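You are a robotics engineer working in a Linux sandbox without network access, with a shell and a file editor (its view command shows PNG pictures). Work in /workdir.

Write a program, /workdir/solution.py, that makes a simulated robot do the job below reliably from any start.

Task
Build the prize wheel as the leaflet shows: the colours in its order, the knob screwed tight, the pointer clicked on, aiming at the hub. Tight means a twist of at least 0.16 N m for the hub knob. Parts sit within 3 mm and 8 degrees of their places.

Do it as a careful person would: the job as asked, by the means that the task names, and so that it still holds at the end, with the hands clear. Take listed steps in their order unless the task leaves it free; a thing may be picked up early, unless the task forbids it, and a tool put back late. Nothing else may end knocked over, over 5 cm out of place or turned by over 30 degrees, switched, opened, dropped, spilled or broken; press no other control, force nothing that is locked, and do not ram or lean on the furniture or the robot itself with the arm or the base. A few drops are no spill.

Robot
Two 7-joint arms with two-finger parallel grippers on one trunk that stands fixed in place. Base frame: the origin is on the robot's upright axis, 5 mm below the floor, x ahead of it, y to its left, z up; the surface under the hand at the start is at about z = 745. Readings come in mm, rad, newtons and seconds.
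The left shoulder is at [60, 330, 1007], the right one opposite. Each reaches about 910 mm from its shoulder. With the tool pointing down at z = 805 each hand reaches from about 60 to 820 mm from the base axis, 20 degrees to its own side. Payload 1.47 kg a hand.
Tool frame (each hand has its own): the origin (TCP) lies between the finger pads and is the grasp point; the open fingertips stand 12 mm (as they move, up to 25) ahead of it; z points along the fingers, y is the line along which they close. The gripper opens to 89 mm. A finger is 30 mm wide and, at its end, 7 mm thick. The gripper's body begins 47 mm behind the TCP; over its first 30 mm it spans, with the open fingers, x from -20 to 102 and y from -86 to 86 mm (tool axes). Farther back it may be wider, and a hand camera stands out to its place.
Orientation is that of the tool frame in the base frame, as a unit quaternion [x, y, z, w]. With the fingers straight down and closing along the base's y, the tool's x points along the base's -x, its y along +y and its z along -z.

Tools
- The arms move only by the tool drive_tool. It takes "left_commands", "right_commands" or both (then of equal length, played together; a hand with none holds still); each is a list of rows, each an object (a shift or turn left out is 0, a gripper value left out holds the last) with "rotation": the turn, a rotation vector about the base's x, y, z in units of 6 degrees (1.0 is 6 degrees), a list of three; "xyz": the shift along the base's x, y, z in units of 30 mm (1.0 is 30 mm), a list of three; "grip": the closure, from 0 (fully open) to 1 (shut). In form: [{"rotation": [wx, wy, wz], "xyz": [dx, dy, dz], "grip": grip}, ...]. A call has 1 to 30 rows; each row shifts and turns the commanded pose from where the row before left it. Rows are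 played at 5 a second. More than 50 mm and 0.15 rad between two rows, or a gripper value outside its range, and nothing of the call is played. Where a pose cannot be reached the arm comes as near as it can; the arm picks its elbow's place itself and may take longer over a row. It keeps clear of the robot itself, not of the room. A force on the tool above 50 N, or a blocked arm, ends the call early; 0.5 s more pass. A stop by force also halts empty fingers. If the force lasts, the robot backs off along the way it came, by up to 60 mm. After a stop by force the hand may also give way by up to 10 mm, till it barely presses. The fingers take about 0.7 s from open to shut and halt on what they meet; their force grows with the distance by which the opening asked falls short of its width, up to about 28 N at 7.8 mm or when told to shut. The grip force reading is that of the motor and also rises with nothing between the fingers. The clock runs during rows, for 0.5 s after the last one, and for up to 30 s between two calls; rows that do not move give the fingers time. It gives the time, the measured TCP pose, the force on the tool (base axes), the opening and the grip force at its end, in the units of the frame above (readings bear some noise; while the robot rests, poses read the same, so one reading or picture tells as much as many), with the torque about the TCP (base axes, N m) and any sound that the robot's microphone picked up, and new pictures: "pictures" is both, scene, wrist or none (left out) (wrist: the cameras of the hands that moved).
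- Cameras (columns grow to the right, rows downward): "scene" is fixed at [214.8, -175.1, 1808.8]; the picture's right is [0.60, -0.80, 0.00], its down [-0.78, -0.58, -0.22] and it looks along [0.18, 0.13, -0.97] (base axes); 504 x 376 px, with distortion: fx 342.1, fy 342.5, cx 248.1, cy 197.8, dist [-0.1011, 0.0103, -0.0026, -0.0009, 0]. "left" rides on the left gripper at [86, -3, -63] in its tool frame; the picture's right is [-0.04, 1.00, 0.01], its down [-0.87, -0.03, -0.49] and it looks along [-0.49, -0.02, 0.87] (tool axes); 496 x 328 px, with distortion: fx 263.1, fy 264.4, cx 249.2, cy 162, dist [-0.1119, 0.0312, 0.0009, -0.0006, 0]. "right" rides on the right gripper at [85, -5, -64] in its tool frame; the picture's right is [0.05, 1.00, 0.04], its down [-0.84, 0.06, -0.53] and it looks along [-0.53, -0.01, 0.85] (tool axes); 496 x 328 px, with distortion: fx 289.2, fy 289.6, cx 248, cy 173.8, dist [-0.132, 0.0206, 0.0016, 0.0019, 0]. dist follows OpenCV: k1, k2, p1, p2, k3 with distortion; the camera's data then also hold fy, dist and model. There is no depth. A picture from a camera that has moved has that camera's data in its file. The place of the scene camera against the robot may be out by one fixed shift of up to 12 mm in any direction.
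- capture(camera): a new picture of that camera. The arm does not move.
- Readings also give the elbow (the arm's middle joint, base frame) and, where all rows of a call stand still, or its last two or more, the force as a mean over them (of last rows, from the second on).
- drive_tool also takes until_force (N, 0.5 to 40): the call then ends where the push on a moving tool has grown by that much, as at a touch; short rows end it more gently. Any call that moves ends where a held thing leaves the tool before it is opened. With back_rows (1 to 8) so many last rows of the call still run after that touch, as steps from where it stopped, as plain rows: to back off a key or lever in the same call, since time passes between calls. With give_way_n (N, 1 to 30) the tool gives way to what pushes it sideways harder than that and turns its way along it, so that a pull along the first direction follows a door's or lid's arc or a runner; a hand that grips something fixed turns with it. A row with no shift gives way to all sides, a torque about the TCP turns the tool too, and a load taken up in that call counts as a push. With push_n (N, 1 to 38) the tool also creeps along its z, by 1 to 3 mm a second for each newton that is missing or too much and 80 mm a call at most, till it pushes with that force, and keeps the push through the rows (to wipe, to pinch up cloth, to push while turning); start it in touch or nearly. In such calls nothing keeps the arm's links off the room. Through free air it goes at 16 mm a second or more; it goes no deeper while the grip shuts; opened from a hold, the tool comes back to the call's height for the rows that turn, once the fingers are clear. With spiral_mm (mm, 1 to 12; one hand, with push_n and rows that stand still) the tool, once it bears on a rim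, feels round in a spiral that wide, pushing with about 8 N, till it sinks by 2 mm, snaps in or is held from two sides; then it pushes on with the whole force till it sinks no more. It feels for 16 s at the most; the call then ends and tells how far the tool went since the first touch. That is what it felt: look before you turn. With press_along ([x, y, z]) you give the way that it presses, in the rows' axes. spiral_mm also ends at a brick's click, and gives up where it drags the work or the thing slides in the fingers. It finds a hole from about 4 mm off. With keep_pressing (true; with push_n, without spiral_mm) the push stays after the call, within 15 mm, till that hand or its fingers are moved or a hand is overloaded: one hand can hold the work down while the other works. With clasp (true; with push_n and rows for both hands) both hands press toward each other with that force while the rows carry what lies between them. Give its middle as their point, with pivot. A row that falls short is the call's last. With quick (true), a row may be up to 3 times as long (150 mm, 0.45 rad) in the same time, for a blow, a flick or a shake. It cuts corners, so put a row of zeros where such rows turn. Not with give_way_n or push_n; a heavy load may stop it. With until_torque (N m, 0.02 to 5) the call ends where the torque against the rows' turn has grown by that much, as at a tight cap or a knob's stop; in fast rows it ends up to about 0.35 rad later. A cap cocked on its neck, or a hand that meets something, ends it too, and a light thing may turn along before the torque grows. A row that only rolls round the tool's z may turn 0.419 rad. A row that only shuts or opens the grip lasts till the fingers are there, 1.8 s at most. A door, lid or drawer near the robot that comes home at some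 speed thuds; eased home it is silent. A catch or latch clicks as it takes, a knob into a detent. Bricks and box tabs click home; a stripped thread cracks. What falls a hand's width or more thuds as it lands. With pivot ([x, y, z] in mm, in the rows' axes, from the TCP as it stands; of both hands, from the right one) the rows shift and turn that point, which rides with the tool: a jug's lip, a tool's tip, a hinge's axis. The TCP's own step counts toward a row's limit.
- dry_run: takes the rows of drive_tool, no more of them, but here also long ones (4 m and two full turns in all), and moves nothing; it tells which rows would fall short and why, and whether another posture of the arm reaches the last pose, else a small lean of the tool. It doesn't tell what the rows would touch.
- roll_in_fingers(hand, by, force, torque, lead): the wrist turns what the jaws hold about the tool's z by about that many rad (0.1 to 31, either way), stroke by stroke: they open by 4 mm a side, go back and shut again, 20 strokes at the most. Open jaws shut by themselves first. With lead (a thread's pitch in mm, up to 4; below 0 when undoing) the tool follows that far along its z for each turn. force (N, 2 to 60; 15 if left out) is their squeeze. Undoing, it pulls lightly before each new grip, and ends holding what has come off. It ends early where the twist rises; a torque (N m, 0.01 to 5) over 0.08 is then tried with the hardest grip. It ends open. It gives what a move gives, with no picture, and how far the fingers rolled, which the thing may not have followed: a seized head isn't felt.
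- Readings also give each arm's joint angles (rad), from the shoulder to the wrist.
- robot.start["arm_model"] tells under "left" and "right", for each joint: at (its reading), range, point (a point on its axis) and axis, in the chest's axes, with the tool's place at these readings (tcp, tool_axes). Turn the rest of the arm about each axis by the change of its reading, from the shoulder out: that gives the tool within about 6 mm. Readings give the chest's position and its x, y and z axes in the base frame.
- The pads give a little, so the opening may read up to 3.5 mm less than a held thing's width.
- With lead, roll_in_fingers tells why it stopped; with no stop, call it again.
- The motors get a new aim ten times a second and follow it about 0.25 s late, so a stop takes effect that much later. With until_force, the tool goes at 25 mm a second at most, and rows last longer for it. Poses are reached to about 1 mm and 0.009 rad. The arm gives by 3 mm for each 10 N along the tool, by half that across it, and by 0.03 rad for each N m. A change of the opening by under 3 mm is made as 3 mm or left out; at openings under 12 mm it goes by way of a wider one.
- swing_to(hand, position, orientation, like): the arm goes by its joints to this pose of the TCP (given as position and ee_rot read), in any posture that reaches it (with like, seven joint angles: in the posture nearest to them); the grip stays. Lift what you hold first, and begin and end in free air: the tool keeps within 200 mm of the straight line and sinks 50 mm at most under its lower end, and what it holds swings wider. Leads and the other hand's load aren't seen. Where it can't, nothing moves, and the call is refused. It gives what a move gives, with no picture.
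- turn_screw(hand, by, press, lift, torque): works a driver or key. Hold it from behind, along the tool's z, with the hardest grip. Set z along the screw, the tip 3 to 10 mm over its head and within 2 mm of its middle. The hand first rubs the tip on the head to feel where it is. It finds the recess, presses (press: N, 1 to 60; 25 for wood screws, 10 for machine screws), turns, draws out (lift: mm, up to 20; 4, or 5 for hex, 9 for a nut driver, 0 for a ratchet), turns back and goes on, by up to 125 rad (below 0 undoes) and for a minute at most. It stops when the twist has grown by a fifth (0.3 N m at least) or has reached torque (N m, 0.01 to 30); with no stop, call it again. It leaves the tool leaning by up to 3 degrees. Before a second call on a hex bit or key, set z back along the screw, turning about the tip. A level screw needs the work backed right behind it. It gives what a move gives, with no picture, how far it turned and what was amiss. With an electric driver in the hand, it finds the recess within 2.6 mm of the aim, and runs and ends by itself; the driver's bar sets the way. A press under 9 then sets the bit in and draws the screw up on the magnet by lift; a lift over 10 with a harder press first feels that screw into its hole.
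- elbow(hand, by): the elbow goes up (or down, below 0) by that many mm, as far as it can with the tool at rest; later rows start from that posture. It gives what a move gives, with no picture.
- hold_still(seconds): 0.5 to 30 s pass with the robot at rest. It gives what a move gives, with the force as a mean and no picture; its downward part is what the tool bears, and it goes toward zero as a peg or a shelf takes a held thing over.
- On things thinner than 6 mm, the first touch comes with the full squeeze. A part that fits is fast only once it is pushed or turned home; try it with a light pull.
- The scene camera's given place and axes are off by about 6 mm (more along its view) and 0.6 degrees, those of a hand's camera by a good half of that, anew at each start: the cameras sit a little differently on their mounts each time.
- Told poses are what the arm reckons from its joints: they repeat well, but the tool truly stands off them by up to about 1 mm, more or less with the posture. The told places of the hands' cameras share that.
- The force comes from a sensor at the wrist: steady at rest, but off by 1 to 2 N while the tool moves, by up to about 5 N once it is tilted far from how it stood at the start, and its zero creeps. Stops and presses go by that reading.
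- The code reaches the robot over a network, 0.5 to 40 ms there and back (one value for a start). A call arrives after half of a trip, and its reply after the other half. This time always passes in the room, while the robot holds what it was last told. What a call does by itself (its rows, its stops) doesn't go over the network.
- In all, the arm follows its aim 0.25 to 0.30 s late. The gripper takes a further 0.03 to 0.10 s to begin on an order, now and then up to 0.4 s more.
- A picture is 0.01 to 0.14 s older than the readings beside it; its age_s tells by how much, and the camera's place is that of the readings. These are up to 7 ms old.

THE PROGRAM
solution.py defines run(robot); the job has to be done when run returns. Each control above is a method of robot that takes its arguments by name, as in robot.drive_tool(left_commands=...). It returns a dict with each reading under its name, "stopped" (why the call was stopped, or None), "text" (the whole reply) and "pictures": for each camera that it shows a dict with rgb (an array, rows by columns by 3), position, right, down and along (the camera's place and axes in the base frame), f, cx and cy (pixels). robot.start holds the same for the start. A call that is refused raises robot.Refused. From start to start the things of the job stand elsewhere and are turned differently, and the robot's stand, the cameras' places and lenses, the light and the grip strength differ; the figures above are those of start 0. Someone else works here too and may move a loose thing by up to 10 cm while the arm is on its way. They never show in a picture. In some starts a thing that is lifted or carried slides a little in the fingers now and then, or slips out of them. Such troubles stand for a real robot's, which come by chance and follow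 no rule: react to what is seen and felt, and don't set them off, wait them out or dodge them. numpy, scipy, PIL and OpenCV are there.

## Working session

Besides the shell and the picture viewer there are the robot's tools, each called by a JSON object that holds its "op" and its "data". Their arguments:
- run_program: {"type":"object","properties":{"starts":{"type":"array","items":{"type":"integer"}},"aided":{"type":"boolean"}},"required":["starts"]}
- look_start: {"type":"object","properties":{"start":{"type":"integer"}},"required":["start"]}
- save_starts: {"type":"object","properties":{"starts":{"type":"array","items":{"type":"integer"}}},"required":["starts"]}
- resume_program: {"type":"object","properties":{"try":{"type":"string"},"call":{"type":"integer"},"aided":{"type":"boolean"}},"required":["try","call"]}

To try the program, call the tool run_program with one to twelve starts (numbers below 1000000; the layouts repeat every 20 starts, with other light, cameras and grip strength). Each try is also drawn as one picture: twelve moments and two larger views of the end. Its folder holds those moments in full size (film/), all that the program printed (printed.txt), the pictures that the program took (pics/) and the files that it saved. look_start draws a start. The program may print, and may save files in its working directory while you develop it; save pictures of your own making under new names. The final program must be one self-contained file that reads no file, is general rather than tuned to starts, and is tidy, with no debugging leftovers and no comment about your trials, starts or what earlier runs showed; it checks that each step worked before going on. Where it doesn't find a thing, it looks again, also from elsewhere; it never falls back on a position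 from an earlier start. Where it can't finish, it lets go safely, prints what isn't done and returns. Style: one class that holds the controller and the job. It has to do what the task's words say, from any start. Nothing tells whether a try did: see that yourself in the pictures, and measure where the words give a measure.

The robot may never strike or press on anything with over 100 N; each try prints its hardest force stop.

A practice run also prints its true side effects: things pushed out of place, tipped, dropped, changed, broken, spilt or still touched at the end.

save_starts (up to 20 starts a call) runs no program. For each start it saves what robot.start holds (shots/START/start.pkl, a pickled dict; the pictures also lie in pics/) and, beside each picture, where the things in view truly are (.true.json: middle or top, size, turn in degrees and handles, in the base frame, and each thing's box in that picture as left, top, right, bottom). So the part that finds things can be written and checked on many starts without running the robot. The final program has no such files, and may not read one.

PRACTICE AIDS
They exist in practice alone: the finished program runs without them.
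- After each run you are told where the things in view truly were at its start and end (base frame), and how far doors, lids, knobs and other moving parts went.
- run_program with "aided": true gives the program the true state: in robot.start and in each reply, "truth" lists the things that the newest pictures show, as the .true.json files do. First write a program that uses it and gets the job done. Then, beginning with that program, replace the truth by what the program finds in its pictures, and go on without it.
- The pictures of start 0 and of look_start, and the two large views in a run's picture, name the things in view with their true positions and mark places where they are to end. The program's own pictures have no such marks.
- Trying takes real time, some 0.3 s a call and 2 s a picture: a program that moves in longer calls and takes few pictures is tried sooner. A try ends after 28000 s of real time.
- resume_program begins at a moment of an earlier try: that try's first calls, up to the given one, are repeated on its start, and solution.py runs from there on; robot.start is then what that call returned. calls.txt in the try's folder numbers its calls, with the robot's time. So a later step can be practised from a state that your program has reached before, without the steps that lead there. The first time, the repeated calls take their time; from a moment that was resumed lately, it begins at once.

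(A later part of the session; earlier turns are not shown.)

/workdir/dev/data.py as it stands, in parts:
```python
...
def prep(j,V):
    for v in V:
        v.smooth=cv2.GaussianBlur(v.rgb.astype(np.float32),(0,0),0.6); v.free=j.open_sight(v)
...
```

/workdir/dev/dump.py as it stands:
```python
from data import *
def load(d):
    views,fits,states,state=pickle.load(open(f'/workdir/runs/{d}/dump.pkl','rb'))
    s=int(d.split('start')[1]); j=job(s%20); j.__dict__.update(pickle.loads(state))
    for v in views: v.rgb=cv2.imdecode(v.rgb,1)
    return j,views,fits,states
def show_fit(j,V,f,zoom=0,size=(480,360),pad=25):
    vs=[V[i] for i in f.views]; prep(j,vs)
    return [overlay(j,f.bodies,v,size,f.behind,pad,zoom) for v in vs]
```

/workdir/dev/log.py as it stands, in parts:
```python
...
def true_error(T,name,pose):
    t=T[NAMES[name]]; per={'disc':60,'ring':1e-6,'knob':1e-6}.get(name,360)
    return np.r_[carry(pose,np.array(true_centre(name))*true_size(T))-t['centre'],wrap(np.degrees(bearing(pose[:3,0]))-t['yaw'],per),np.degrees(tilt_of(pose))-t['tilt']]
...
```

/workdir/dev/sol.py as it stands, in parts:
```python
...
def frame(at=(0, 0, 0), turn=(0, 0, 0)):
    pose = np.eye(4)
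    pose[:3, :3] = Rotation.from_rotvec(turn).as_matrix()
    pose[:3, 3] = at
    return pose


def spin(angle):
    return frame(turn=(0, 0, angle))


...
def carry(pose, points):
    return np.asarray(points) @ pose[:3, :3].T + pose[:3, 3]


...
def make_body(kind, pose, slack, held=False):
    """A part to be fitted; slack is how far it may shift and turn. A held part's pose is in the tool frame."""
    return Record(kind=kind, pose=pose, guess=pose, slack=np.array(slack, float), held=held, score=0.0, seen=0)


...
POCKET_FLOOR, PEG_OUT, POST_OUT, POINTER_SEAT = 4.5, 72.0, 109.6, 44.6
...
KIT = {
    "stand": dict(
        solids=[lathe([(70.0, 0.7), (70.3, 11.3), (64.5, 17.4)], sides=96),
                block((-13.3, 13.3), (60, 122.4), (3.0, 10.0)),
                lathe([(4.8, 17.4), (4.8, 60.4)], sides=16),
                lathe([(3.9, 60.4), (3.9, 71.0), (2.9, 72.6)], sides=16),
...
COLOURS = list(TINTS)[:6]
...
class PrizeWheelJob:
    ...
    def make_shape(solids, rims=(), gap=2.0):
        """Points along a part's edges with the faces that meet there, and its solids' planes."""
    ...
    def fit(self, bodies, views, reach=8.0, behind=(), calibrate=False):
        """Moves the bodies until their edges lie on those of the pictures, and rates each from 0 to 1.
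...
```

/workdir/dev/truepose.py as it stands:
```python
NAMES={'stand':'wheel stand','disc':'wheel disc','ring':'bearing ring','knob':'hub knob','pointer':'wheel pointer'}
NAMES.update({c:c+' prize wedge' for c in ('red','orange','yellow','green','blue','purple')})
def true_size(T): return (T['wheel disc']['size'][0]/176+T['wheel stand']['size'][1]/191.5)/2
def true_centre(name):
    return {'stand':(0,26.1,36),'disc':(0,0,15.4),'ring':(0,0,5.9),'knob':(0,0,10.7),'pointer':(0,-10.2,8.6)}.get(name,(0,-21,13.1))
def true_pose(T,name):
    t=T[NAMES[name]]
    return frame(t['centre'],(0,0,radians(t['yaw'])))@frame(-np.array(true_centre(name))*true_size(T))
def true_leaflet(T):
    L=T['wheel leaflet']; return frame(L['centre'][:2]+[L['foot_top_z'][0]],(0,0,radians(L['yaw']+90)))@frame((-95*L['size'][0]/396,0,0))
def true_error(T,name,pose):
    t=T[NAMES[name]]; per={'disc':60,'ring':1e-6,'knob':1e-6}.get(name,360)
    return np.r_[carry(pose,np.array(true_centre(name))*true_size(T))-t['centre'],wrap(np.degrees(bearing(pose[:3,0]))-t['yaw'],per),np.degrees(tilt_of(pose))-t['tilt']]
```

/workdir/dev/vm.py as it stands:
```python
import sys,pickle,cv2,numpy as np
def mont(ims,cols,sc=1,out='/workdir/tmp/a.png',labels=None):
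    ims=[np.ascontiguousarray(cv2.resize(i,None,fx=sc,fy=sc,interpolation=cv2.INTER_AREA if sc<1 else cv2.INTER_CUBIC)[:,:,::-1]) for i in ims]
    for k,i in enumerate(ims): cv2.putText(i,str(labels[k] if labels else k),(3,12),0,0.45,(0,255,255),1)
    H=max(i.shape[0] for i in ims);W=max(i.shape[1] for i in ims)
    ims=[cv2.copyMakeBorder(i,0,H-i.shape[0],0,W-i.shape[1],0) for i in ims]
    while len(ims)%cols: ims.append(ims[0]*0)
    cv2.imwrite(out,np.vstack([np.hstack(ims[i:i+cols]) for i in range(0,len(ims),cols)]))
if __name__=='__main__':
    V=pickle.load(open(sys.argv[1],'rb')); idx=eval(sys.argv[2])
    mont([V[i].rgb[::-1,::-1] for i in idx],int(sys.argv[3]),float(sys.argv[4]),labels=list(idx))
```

```bash
cd /workdir && cat dev/data.py; cat dev/e7.py; cat runs/019_start4/printed.txt | cut -c1-220; cat dev/e6.py; cat runs/018_start17/printed.txt | cut -c1-260
```

```text
import sys,glob,pickle,os
sys.path.insert(0,'/workdir/dev')
from sol import *
from vm import mont
np.set_printoptions(precision=2,suppress=True,linewidth=170)
cv2.setNumThreads(1)
exec(open('/workdir/dev/truepose.py').read())
def runs(sel=None):
    for d in sorted(glob.glob('/workdir/runs/01[01]_*')+['/workdir/runs/009_start22'],key=lambda d:int(d.split('start')[1])):
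        s=int(d.split('start')[1])
        if sel is None or s in sel: yield s,pickle.load(open(d+'/views.pkl','rb'))
def job(s):
    r=Record(start=pickle.load(open(f'/workdir/shots/{s%60}/start.pkl','rb')))
    j=PrizeWheelJob(r)
    for h in SIDE: j.make_view(h,r.start['pictures'][h])
    return j
def prep(j,V):
    for v in V:
        v.smooth=cv2.GaussianBlur(v.rgb.astype(np.float32),(0,0),0.6); v.free=j.open_sight(v)
def overlay(j,bodies,v,size=(400,300),behind=(),pad=12,zoom=None):
    uv=np.concatenate([j.project(v,carry(place_of(b,v),j.size*j.shapes[b.kind].at[j.visible_edges(b,v,[*bodies,*behind])])) for b in bodies])
    u0=uv if zoom is None else j.project(v,carry(place_of(bodies[zoom],v),j.size*j.shapes[bodies[zoom].kind].corners))
    if len(u0)<3: u0=np.array([[0,0],[496,328.]])
    lo=u0.min(0)-pad; hi=u0.max(0)+pad; z=min(size/(hi-lo))
    im=cv2.warpAffine(v.rgb,np.array([[z,0,-z*lo[0]],[0,z,-z*lo[1]]]),size,flags=cv2.INTER_CUBIC)
    im=(255*(im/255)**.75).astype(np.uint8)
    for p in (uv-lo)*z: cv2.circle(im,tuple(np.round(p).astype(int)),1,(0,255,255),-1)
    return im[::-1,::-1]
def set_leaflet(j,T):
    F=true_leaflet(T); j.leaflet=Record(pose=F,planes=[ConvexHull(carry(F,EASEL)).equations])

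def run(robot):
    j=PrizeWheelJob(robot)
    def say(t,h): print(t,h,'%.0f'%j.now['t'],j.now[h+'_position'],j.now[h+'_joint angles'],j.now[h+'_elbow'],[l[:110] for l in j.now['text'].split('\n') if 'reach' in l or 'swing' in l or 'leant' in l])
    P=lambda x,y,z,yaw:frame((x,y,z))@spin(radians(yaw))@FINGERS_DOWN
    for h in SIDE: say('start',h); j.park(h); say('park',h)
    for h,s in (('right',-1),('left',1)):
        tour=[(620,-60,900,180),(300,300,860,100),(340,-130,900,250),(300,300,860,300),(420,450,860,200),(650,100,880,150),(450,-140,900,60)]
        if h=='right':
            for x,y,z,a in tour[:3]: j.move(h,P(x,s*y,z,s*a)); say('A',h)
            j.park(h); say('park',h)
        q=np.array(j.now[h+'_joint angles']); 
        if q[1]<0: q[:3]=wrap(q[0]+np.pi),-q[1],wrap(q[2]+np.pi)
        try:
            j.now=robot.swing_to(hand=h,position=j.now[h+'_position'],orientation=j.now[h+'_ee_rot'],like=q.tolist()); j.aim[h]=j.tool(h); say('swung',h)
        except robot.Refused as e: print('refused',e)
        for x,y,z,a in tour: j.move(h,P(x,s*y,z,s*a)); say('B',h)
        j.park(h); say('park',h)
        j.now=robot.elbow(hand=h,by=200); say('elbow',h)
        for x,y,z,a in tour[:3]: j.move(h,P(x,s*y,z,s*a)); say('C',h)
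        j.park(h)
start left 0 [436.8, 307.8, 1084.2] [1.525, -0.852, -0.935, 1.993, -0.654, 1.705, -2.447] [93.0, 532.1, 1223.0] []
park left 4 [389.7, 440.4, 1021.5] [0.85, -0.791, -0.86, 2.271, -0.574, 1.475, -1.166] [-32.1, 494.9, 1237.0] []
start right 4 [381.4, -89.5, 1066.6] [0.819, -0.267, -0.152, 2.028, -0.04, 1.377, -2.461] [47.2, -355.0, 1303.0] []
park right 7 [390.4, -440.5, 1022.3] [0.187, -0.489, -0.421, 2.302, -0.199, 1.3, -1.532] [-30.0, -369.0, 1288.1] []
A right 10 [620.5, 60.1, 900.4] [0.606, 0.855, 0.007, 0.972, -0.007, 1.312, 0.611] [269.9, -184.0, 1159.1] []
A right 13 [299.9, -299.3, 859.6] [0.318, -0.712, -0.222, 2.958, -0.183, 0.887, -1.134] [-81.0, -389.0, 1262.0] []
A right 18 [340.4, 130.0, 899.0] [0.532, 0.34, 0.546, 1.861, -0.206, 0.998, 2.388] [167.0, -235.0, 1268.0] []
park right 23 [389.6, -440.6, 1020.5] [0.279, -0.515, -0.492, 2.307, -0.244, 1.306, -1.485] [-33.1, -383.0, 1285.1] []
swung right 27 [389.7, -440.4, 1020.3] [-2.714, 0.557, 2.539, 2.3, -0.316, 1.33, -1.419] [-35.0, -406.1, 1279.0] []
B right 31 [619.6, 59.9, 899.5] [-2.26, -0.913, 2.597, 0.97, 0.431, 1.354, 0.431] [246.0, -147.0, 1151.3] []
B right 34 [299.3, -299.1, 859.6] [-2.402, 0.846, 2.456, 2.93, -0.592, 1.014, -0.815] [-59.9, -484.2, 1230.9] []
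B right 38 [339.5, 130.0, 899.7] [-1.616, -0.34, 2.585, 1.861, 0.208, 1.004, 2.107] [94.1, -192.0, 1268.1] []
B right 41 [299.1, -300.0, 859.7] [-2.356, 0.869, 2.41, 2.92, -0.627, 1.044, 2.705] [-55.6, -494.9, 1226.0] []
B right 44 [420.6, -450.0, 859.5] [-1.962, 0.939, 1.759, 2.436, -1.007, 1.211, 0.778] [20.0, -563.0, 1188.0] []
B right 48 [650.8, -99.9, 879.7] [-0.356, 1.082, 1.283, 1.328, -1.026, 1.442, 0.346] [327.0, -375.0, 1131.9] []
B right 50 [449.8, 139.8, 899.8] [0.045, 1.131, 1.459, 1.428, -1.121, 1.536, -0.656] [325.0, -266.1, 1126.9] []
park right 54 [389.6, -439.9, 1022.1] [-1.752, 1.375, 2.25, 2.197, -0.969, 1.96, -0.757] [49.1, -613.7, 1096.1] []
elbow right 56 [389.8, -439.1, 1021.7] [-2.759, 0.543, 2.573, 2.3, -0.29, 1.323, -1.443] [-35.2, -398.9, 1280.9] []
C right 59 [619.8, 60.9, 898.5] [-2.267, -0.918, 2.609, 0.958, 0.424, 1.36, 0.438] [247.9, -146.9, 1148.9] []
C right 62 [299.9, -299.6, 860.0] [-2.4, 0.848, 2.456, 2.929, -0.597, 1.016, -0.81] [-59.9, -485.1, 1231.0] []
C right 67 [339.2, 129.7, 899.2] [-1.618, -0.333, 2.59, 1.873, 0.206, 0.988, 2.105] [94.2, -192.9, 1269.0] []
swung left 76 [389.2, 440.4, 1021.9] [-2.222, 0.85, 2.251, 2.262, -0.621, 1.515, -1.119] [-28.0, 513.1, 1225.2] []
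B left 80 [620.9, -60.7, 899.9] [-2.171, -0.998, 2.349, 0.923, 0.648, 1.429, 0.356] [241.0, 131.0, 1135.0] []
B left 83 [301.1, 300.1, 860.3] [-2.225, 0.956, 2.29, 2.901, -0.756, 1.126, -0.681] [-42.0, 528.1, 1203.8] []
B left 87 [341.2, -129.5, 900.5] [-1.639, -0.333, 2.608, 1.864, 0.201, 0.995, 2.108] [96.0, 193.9, 1269.2] []
B left 90 [300.7, 301.1, 860.2] [-2.356, 0.869, 2.407, 2.918, -0.635, 1.042, 2.704] [-55.0, 495.1, 1226.2] []
B left 94 [421.1, 451.0, 860.0] [-1.96, 0.941, 1.759, 2.431, -1.007, 1.216, 0.775] [20.1, 562.9, 1187.9] []
B left 96 [651.1, 100.9, 879.7] [-0.363, 1.087, 1.29, 1.33, -1.026, 1.442, 0.34] [326.9, 377.1, 1129.9] []
B left 100 [450.2, -140.3, 899.9] [0.044, 1.134, 1.464, 1.428, -1.126, 1.536, -0.653] [324.8, 265.9, 1126.1] []
park left 103 [390.2, 439.6, 1021.9] [-1.752, 1.367, 2.25, 2.201, -0.972, 1.957, -0.759] [48.9, 612.9, 1099.1] []
elbow left 105 [390.9, 439.2, 1021.9] [-2.772, 0.541, 2.585, 2.304, -0.288, 1.316, -1.443] [-35.1, 397.0, 1280.9] []
C left 108 [620.5, -59.7, 899.2] [-2.281, -0.913, 2.634, 0.96, 0.405, 1.356, 0.44] [248.9, 148.9, 1150.0] []
C left 111 [300.2, 299.5, 860.3] [-2.393, 0.845, 2.452, 2.925, -0.597, 1.019, -0.808] [-58.1, 484.9, 1231.8] []
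C left 116 [339.6, -129.6, 899.8] [-1.62, -0.337, 2.59, 1.866, 0.206, 0.997, 2.105] [93.9, 193.0, 1268.9] []
def run(robot):
    j=Aid(robot); j.size=1.0; j.board=758; h='left'
    G=j.aim[h]
    for f in (12,18,25,32,39):
        j.move(h,raised(G,-16),step=2,until_force=f); j.say(h,'down %s'%f); j.shot(h,'pointer','stand')
    print({k:v for k,v in j.now.items() if k not in('truth','text','pictures') and not k.startswith(('left','right'))})
    j.set_opening(h,36); j.move(h,raised(j.aim[h],40)); j.shot(h,'pointer','stand','disc')
    for i in range(3):
        robot.hold_still(seconds=10); j.shot(h,'disc')
198.3 [378.9, -3.2, 853.8] [0.2, -0.2, 0.0] [0.03, 0.02, 0.0] 28.0 -0.122 None
199.1 [378.7, -3.3, 852.6] [0.1, -0.1, 0.0] [0.01, 0.01, 0.0] 28.0 -0.122 None
199.8 [378.7, -3.3, 851.7] [0.1, -0.1, 0.0] [0.01, 0.0, -0.01] 28.0 -0.124 None
200.6 [378.4, -3.3, 850.4] [0.1, -0.1, -0.1] [0.0, 0.01, -0.01] 28.0 -0.126 None
201.4 [378.5, -3.3, 849.3] [-0.1, -0.1, -0.1] [0.01, 0.0, 0.0] 28.0 -0.126 None
202.2 [378.6, -3.5, 848.9] [0.2, -0.1, 0.0] [-0.01, 0.03, 0.0] 28.0 -0.126 None
203.1 [378.6, -3.2, 847.2] [0.0, -0.2, -0.1] [0.03, -0.01, 0.0] 28.0 -0.127 None
203.9 [378.8, -3.5, 846.8] [-0.1, 0.1, 1.1] [0.01, 0.01, 0.01] 28.0 -0.129 None
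204.6 [378.2, -3.3, 845.8] [-1.2, 1.9, 0.1] [0.06, 0.03, -0.01] 27.5 -0.127 None
205.4 [378.4, -3.6, 845.2] [-1.9, 3.4, 1.9] [0.09, 0.04, 0.01] 27.5 -0.127 None
206.2 [378.4, -3.6, 845.3] [-1.1, 1.3, 2.6] [0.13, 0.0, 0.02] 27.5 -0.126 None
207.0 [378.5, -3.6, 845.2] [-2.4, 2.7, 6.8] [0.14, -0.07, 0.02] 27.5 -0.138 None
213.8 [377.4, -3.6, 841.8] [-0.2, 0.0, 0.2] [-0.01, -0.03, -0.01] 41.6 -1.372 None
220.8 [377.2, -2.8, 841.8] [0.0, 0.0, 0.1] [0.0, 0.0, -0.01] 41.6 -2.635 None
241.9 [377.9, -3.0, 841.5] [-0.1, 0.0, 0.2] [0.01, -0.02, 0.0] 41.3 -1.836 None
```

View /workdir/start0/pics/000_scene.png

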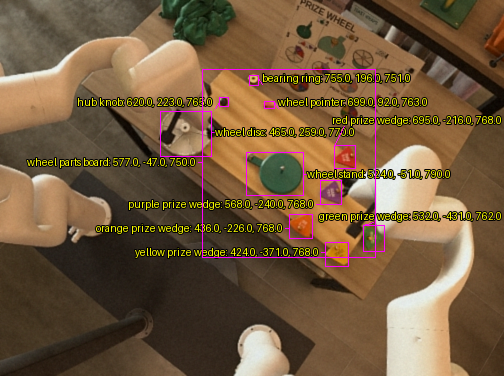

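```bash
cd /workdir && cat > tmp/slides.py <<'EOF'
import re,glob,sys,numpy as np
for f in sorted(glob.glob('/workdir/runs/%s_*/log.txt'%sys.argv[1])):
    for l in open(f):
        m=re.match(r'\[(\d+) \d+\] held (\w+) (f\d+) d \[(.*?)\] \| \w+ ([\d.]+) n(\d+) \[(.*?)\]',l)
        if m:
            d=np.array(m[4].split(),float); e=np.array(m[7].split(),float)
            if abs(d[:3]).max()>1.6 or abs(e[:3]).max()>1.6 or float(m[5])<.6 or abs(e[-1])>2.5: print(f.split('/')[3],l[:125].strip())
EOF
./py tmp/slides.py '01[67]'; grep -h "left the tool" -B3 runs/017*/log.txt | cut -c1-200
```

```text
016_start10 [63 146] held ring f3 d [-0.3  0.  -0.2  0.   0.1  0. ] | ring 0.89 n74 [ 0.5 -1.7  0.5 -0.   0.2] | stand 0.87 n513 [ 0.  -0
016_start10 [151 424] held purple f15 d [ 1.7  0.3  0.2  0.2 -0.1  0.7] | wedge 0.84 n134 [-0.4 -1.1  0.8 -0.6  0.4] | stand 0.88 n123 [-
016_start6 [137 426] held blue f16 d [ 0.2  0.3 -0.1 -0.1  0.   0.1] | wedge 0.84 n108 [-0.8 -0.5 -1.8 -0.6  0.3] | stand 0.76 n155 [-0.
016_start7 [66 152] held ring f3 d [ 1.5 -0.3  0.1 -0.1  0.6 -0.7] | ring 0.80 n78 [ 0.7 -0.7  1.8  0.   0.9] | stand 0.90 n274 [-0.3 -0
016_start7 [163 414] held yellow f19 d [-0.6 -0.1  0.2 -0.4 -0.2 -0.1] | wedge 0.67 n130 [ 2.2 -0.5  1.9 -0.1 -0.3] | stand 0.73 n94 [ 2
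016_start7 [165 415] held yellow f20 d [-0.3 -0.2  0.2 -0.3 -0.2  0. ] | wedge 0.71 n131 [ 2.5 -0.   2.4 -0.   0.5] | stand 0.77 n104 [
016_start7 [183 446] held blue f23 d [ 0.6  0.3 -0.2  0.1  0.7 -0.1] | wedge 0.91 n122 [ 2.2 -0.4  1.9 -0.4 -0.1] | stand 0.73 n12 [ 2.7
016_start7 [186 449] held blue f24 d [ 0.5 -0.4  0.2  0.1  0.3  0.1] | wedge 0.93 n122 [ 1.4  0.3  1.7  0.  -0.5] | stand 0.00 n0 [ 2.2
016_start7 [205 481] held orange f27 d [-0.2  0.   0.2 -0.  -0.1  0.3] | wedge 0.89 n106 [ 2.3 -0.   1.   0.1  0.4] | stand 0.00 n0 [ 2.
016_start7 [207 483] held orange f28 d [-0.  -0.2  0.   0.  -0.1 -0. ] | wedge 0.89 n106 [ 2.2 -0.8  0.8  0.1  0.3] | stand 0.00 n0 [ 2.
016_start7 [277 596] held pointer f39 d [-0.8 -0.1 -0.  -0.   0.4  1.5] | pointer 0.58 n58 [-0.4 -0.2  0.6 -0.8  0.5] | stand 0.82 n123
017_start0 [77 146] held ring f6 d [-1.7  0.2 -0.4  0.  -0.1  0.1] | ring 0.85 n76 [ 0.6  0.7 -0.8 -0.   0.2] | stand 0.86 n465 [ 0.5 -0
017_start0 [291 584] held yellow f41 d [ 0.3  0.7 -0.3  0.   0.3 -0.4] | wedge 0.87 n123 [ 1.7 -0.1 -0.2  0.3  0.7] | stand 0.76 n130 [
017_start3 [155 397] held blue f15 d [ 0.5 -0.2  0.4  0.   0.   0.7] | wedge 0.90 n108 [-0.6  0.  -1.9  0.4  0.3] | stand 0.81 n139 [ 0.
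017_start3 [157 399] held blue f16 d [-0.1 -0.1 -0.1 -0.   0.1 -0.1] | wedge 0.93 n107 [-0.6 -0.7 -2.   0.1  0.3] | stand 0.79 n156 [ 0.
017_start3 [188 440] held purple f20 d [-0.2 -0.1  0.   0.   0.1 -0.2] | wedge 0.88 n128 [-0.5 -0.6 -1.8  0.1 -0.8] | stand 0.00 n0 [ 0.
017_start3 [257 541] held green f31 d [1.2 0.  0.2 0.1 0.2 0.7] | wedge 0.89 n141 [-1.2  0.  -2.   0.5  0.1] | stand 0.00 n0 [-1.6  0.5
017_start3 [260 544] held green f32 d [ 0.2  0.1 -0.  -0.   0.3  0.2] | wedge 0.88 n139 [-1.4  0.7 -2.   0.5  0.1] | stand 0.00 n0 [-1.6
017_start3 [331 652] held red f44 d [-0.5  0.1  0.1 -0.  -0.1 -0.2] | wedge 0.87 n104 [-0.4 -0.6 -1.7  0.4 -0.5] | stand 0.82 n119 [ 0.6
017_start5 [229 506] held orange f28 d [ 1.1 -0.3 -0.4  0.3  0.2  0.4] | wedge 0.68 n152 [ 1.8 -0.4  0.3 -0.8 -0.6] | stand 0.00 n0 [0.3
017_start5 [317 627] held pointer f39 d [ 0.4  0.5 -0.   0.  -0.3 -0.9] | pointer 0.49 n69 [   0.8    1.4   -0.4 -179.3  -86.8] | stand
[191 439] take blue lean 0 yaw -165 w 11.5
[196 445]     drive_tool right {'until_force': 4} [717.6, -380.6, 790.2] F [0.6, 0.3, 0.4] M -0.01 w 25.6 []
[198 448]     drive_tool right {'until_force': 8} [717.9, -380.1, 802.4] F [0.5, 0.5, 0.0] M -0.02 w 11.5 []
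[199 449]     drive_tool right {} [679.2, -295.4, 884.2] F [0.2, 0.5, 0.6] M -0.01 w 0.0 ['stopped in row 6 (right hand): the held thing left the tool; the commanded pose is now the measured one']
[199 451] SETBACK RuntimeError: the right hand was held up (stopped in row 6 (right hand): the held thing left the tool; the commanded pose is now the measured one)
--
[235 474] take orange lean 0 yaw -238 w 12.5
[242 484]     drive_tool right {'until_force': 4} [632.5, -465.7, 796.8] F [-0.2, 1.2, 0.5] M 0.03 w 26.8 []
[244 487]     drive_tool right {'until_force': 8} [634.9, -465.0, 808.4] F [0.1, 1.2, 0.1] M 0.04 w 12.4 []
[245 488]     drive_tool right {} [633.5, -461.4, 907.3] F [0.0, 1.4, 0.1] M 0.04 w 0.0 ['stopped in row 4 (right hand): the held thing left the tool; the commanded pose is now the measured one']
[245 489] SETBACK RuntimeError: the right hand was held up (stopped in row 4 (right hand): the held thing left the tool; the commanded pose is now the measured one)
```

```bash
cd /workdir && cat > tmp/comp.py <<'EOF'
from dump import *
import copy
res=[]
for d in ['016_start1','016_start6','016_start7','016_start10','017_start0','017_start3','017_start5','017_start8']:
    j,V,F,S=load(d)
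    plain=j.shapes['disc']; comp=[]
    for k in range(7):
        b=dict(KIT['disc']); b['solids']=b['solids']+[carry(spin(-i*np.pi/3)@frame((0,PEG_OUT,POCKET_FLOOR)),s) for i in range(k) for s in KIT['wedge']['solids']]
        comp.append(j.make_shape(**b))
    out=[]
    for f in F:
        if f.tag=='held' and f.name in COLOURS+['pointer'] and f.reach==8:
            vs=[V[i] for i in f.views]; prep(j,vs); k=sum(b.kind=='wedge' for b in f.behind); r=[k]
            for mode in (0,1):
                j.shapes['disc']=comp[k] if mode else plain
                B=[make_body(b.kind,b.guess,b.slack,b.held) for b in f.bodies]
                j.fit(B,vs,f.reach,[b for b in f.behind if not(mode and b.kind=='wedge')])
                e=true_error(vs[0].truth,'disc',B[-1].pose); r+=[e[3],B[-1].score]
            out.append(r)
    out=np.array(out); print(d); print(out.T); res+=list(out)
res=np.array(res); print(np.sqrt((res**2).mean(0)))
EOF
./py tmp/comp.py
```

```text
016_start1
[[ 0.    1.    2.    3.    4.    5.    6.  ]
 [-0.24 -0.45 -0.54 -0.57 -0.37 -0.21 -0.21]
 [ 0.84  0.82  0.81  0.81  0.81  0.8   0.91]
 [-0.24 -0.32 -0.61 -0.59 -0.41 -0.14 -0.34]
 [ 0.84  0.79  0.76  0.82  0.81  0.81  0.82]]
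016_start6
[[ 0.    1.    2.    3.    4.    5.    6.  ]
 [-0.2  -0.26 -0.07  0.12 -0.01 -0.09  0.13]
 [ 0.87  0.86  0.78  0.83  0.74  0.78  0.88]
 [-0.2  -0.22 -0.04  0.12 -0.03 -0.19  0.17]
 [ 0.87  0.78  0.76  0.78  0.77  0.67  0.78]]
016_start7
[[ 0.    1.    2.    3.    4.    5.    6.  ]
 [-0.15 -0.15 -0.66 -0.71 -0.35  0.54  0.38]
 [ 0.82  0.83  0.78  0.8   0.88  0.8   0.77]
 [-0.15 -0.01 -0.6  -0.78 -0.38  0.49 -0.22]
 [ 0.82  0.8   0.79  0.8   0.84  0.81  0.78]]
016_start10
[[ 0.    1.    2.    3.    4.    5.    6.  ]
 [ 0.09  0.61  0.48  0.04 -0.48  0.53  0.32]
 [ 0.84  0.86  0.82  0.91  0.8   0.76  0.85]
 [ 0.09  0.61  0.62  0.08 -0.49  0.52  0.32]
 [ 0.84  0.85  0.79  0.86  0.81  0.79  0.83]]
017_start0
[[ 0.    1.    2.    3.    4.    5.    6.  ]
 [-0.18 -0.4  -0.58 -0.5   0.03 -0.06  0.34]
 [ 0.83  0.8   0.84  0.81  0.83  0.78  0.84]
 [-0.18 -0.46 -0.66 -0.52 -0.16 -0.02  0.24]
 [ 0.83  0.79  0.82  0.79  0.81  0.79  0.76]]
017_start3
[[ 0.    1.    2.    3.    4.    5.    5.    5.    6.  ]
 [ 0.18  0.67  0.15  0.48  0.49  0.01 -1.61 -0.08  0.09]
 [ 0.77  0.83  0.74  0.8   0.8   0.78  0.68  0.76  0.82]
 [ 0.18  0.67 -0.1   0.5   0.35  0.47  0.32 -0.05 -0.03]
 [ 0.77  0.83  0.78  0.79  0.84  0.79  0.77  0.76  0.76]]
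017_start5
[[ 0.    1.    2.    3.    4.    5.    6.  ]
 [-0.23 -0.36 -0.51 -0.36  0.32  0.26  0.43]
 [ 0.86  0.81  0.84  0.9   0.85  0.84  0.83]
 [-0.23 -0.26 -0.48 -0.37  0.32  0.34  0.44]
 [ 0.86  0.78  0.83  0.84  0.82  0.81  0.82]]
017_start8
[[ 0.    1.    2.    3.    4.    5.    6.  ]
 [-0.68  0.26  0.11  0.26 -0.04  0.06  0.15]
 [ 0.75  0.9   0.81  0.76  0.83  0.84  0.81]
 [-0.68  0.15  0.07  0.08 -0.1   0.09  0.25]
 [ 0.75  0.85  0.79  0.72  0.78  0.78  0.7 ]]
[3.66 0.42 0.82 0.37 0.8 ]
```

```bash
cd /workdir && cat tmp/t.py; for k in ring disc knob pointer; do echo $k $(grep -h "loose $k" runs/01[467]_*/log.txt | awk '{print $6}' | sort | tr '\n' ' '); done; echo wedge $(grep -hE "loose (red|orange|yellow|green|blue|purple)" runs/01[67]_*/log.txt | awk '{print $6}' | sort | head -20| tr '\n' ' '); grep -h "loose" runs/017_start17/log.txt runs/017_start4/log.txt| cut -c1-120
```

```text
from data import *
cal=pickle.load(open('tmp/cal.pkl','rb')); ims=[]; lab=[]; out={}
for s,V in runs([22,25,37,42,21,30,29,38,32]):
    j=job(s); j.camera_error,j.size,P=cal[s]; j.board=P['left'][2,3]; j.poses['stand']=P['left']; prep(j,V)
    j.place_leaflet(V[4]); n={29:'ring',38:'ring',32:'knob'}.get(s,'pointer')
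    vs=[v for v in V if v.name==NAMES[n]]
    T=vs[1].truth; it=iter(vs); j.look=lambda *a,**k:next(it); got=[]
    j.fit_loose=lambda *a:(got.append(PrizeWheelJob.fit_loose(j,*a)),got[-1])[1]
    ok=j.examine('left',n,np.array(T[NAMES[n]]['centre'])); b=got[0]; out[s,n]=b.pose
    print(s,n,b.score,true_error(T,n,b.pose),np.degrees(np.arcsin(b.pose[2,1]))); ims+=[overlay(j,[b],v,(260,230)) for v in vs]; lab+=[f'{s} {n}']*2
mont(ims,6,labels=lab); pickle.dump(out,open(f'tmp/loose2.pkl','wb'))
ring 0.74 0.74 0.74 0.76 0.78 0.79 0.80 0.80 0.81 0.81 0.81 0.82 0.82 0.82 0.82 0.83 0.83 0.83 0.83 0.83 0.84 0.84 0.84 0.85 0.85 0.85 0.85 0.86 0.86 0.86 0.86 0.87 0.87 0.87 0.87 0.88 0.89 0.90
disc 0.83 0.85 0.89 0.90 0.93 0.93 0.93 0.94 0.94 0.94 0.94 0.94 0.94 0.94
knob 0.42 0.53 0.58 0.59 0.59 0.59 0.60 0.60 0.75 0.78 0.80 0.80 0.84 0.86 0.87 0.88 0.88 0.88 0.89 0.89 0.89 0.90 0.90
pointer 0.59 0.66 0.68 0.68 0.75 0.76 0.76 0.76 0.77 0.77 0.79 0.80 0.81 0.82 0.83 0.84 0.84 0.84 0.84 0.85 0.85 0.85 0.86 0.87 0.88
wedge 0.43 0.45 0.49 0.51 0.68 0.75 0.76 0.77 0.79 0.79 0.79 0.79 0.80 0.80 0.81 0.82 0.82 0.82 0.82 0.82
[55 102] loose ring f2 0.83 tilt 0 [-0.1  0.3  0.8  0.   0. ]
[77 150] loose disc f6 0.94 tilt 0 [-0.6  0.2  0.3 -0.2  0. ]
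[102 184] loose knob f10 0.89 tilt 0 [-0.6  0.   1.1  0.   0. ]
[146 264] loose knob f15 0.42 tilt 0 [ -3.5  -2.   -0.5   0.  -90. ]
[176 312] loose knob f16 0.78 tilt 17 [126.9  26.  -54.3  -0.  -72.9]
[248 417] loose knob f19 0.58 tilt 8 [130.   30.1 -55.9   0.  -82.4]
[318 525] loose knob f22 0.60 tilt 5 [128.2  27.5 -50.2  -0.  -85.5]
[377 616] loose knob f25 0.75 tilt 16 [125.6  28.  -56.5  -0.  -73.8]
[55 103] loose ring f2 0.83 tilt 0 [1.  0.4 1.  0.  0. ]
[75 129] loose disc f6 0.89 tilt 0 [1.  0.8 0.2 0.4 0. ]
[102 174] loose knob f10 0.88 tilt 0 [ 1.   0.8  0.4 -0.   0. ]
[135 362] loose blue f14 0.75 tilt 0 [ 0.6 -0.  -0.2  0.3  0. ]
[167 411] loose blue f18 0.80 tilt 8 [  -7.1    5.   -40.1 -179.3   -0.9]
[265 586] loose blue f23 0.51 tilt 0 [-119.1   18.4  -23.1  156.    -9. ]
[269 593] loose blue f24 0.43 tilt 19 [-99.1  10.  -43.5 133.9  10. ]
[285 626] loose blue f27 0.49 tilt 18 [-119.4   23.4  -19.8  155.8    9.1]
[293 640] loose blue f28 0.45 tilt 3 [-23.4  60.8  -6.  146.9  -5.6]
[305 659] loose blue f29 0.68 tilt 14 [-119.8   21.8  -22.7  156.2    4.9]
```

```bash
cd /workdir && ./py - <<'EOF'
from dump import *
ims=[]
for d,ks in (('017_start17',(15,16)),('017_start4',(18,29))):
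    j,V,F,S=load(d)
    for k in ks:
        print(d,k,F[k].bodies[0].seen,F[k].bodies[0].score); ims+=show_fit(j,V,F[k],0,(320,260),60)
mont(ims,4)
for d in ('017_start0','017_start8','016_start7'):
    j,V,F,S=load(d); print([(f.name,int(f.bodies[0].seen)) for f in F if f.tag=='loose'])
EOF
```

```text
017_start17 15 85.17574821567995 0.41817623800043935
017_start17 16 13.256489015430603 0.780698108160526
017_start4 18 16.12901398228166 0.803724933224611
017_start4 29 34.197182721640004 0.6787127114400323
[('ring', 174), ('ring', 180), ('disc', 909), ('knob', 105), ('purple', 376), ('red', 419), ('blue', 410), ('blue', 380), ('orange', 400), ('green', 393), ('yellow', 403), ('pointer', 205)]
[('ring', 182), ('disc', 891), ('knob', 106), ('purple', 386), ('red', 409), ('yellow', 375), ('orange', 371), ('orange', 391), ('green', 382), ('blue', 379), ('pointer', 239)]
[('ring', 171), ('disc', 936), ('knob', 106), ('purple', 382), ('yellow', 387), ('blue', 366), ('orange', 400), ('green', 398), ('red', 405), ('pointer', 193)]
```

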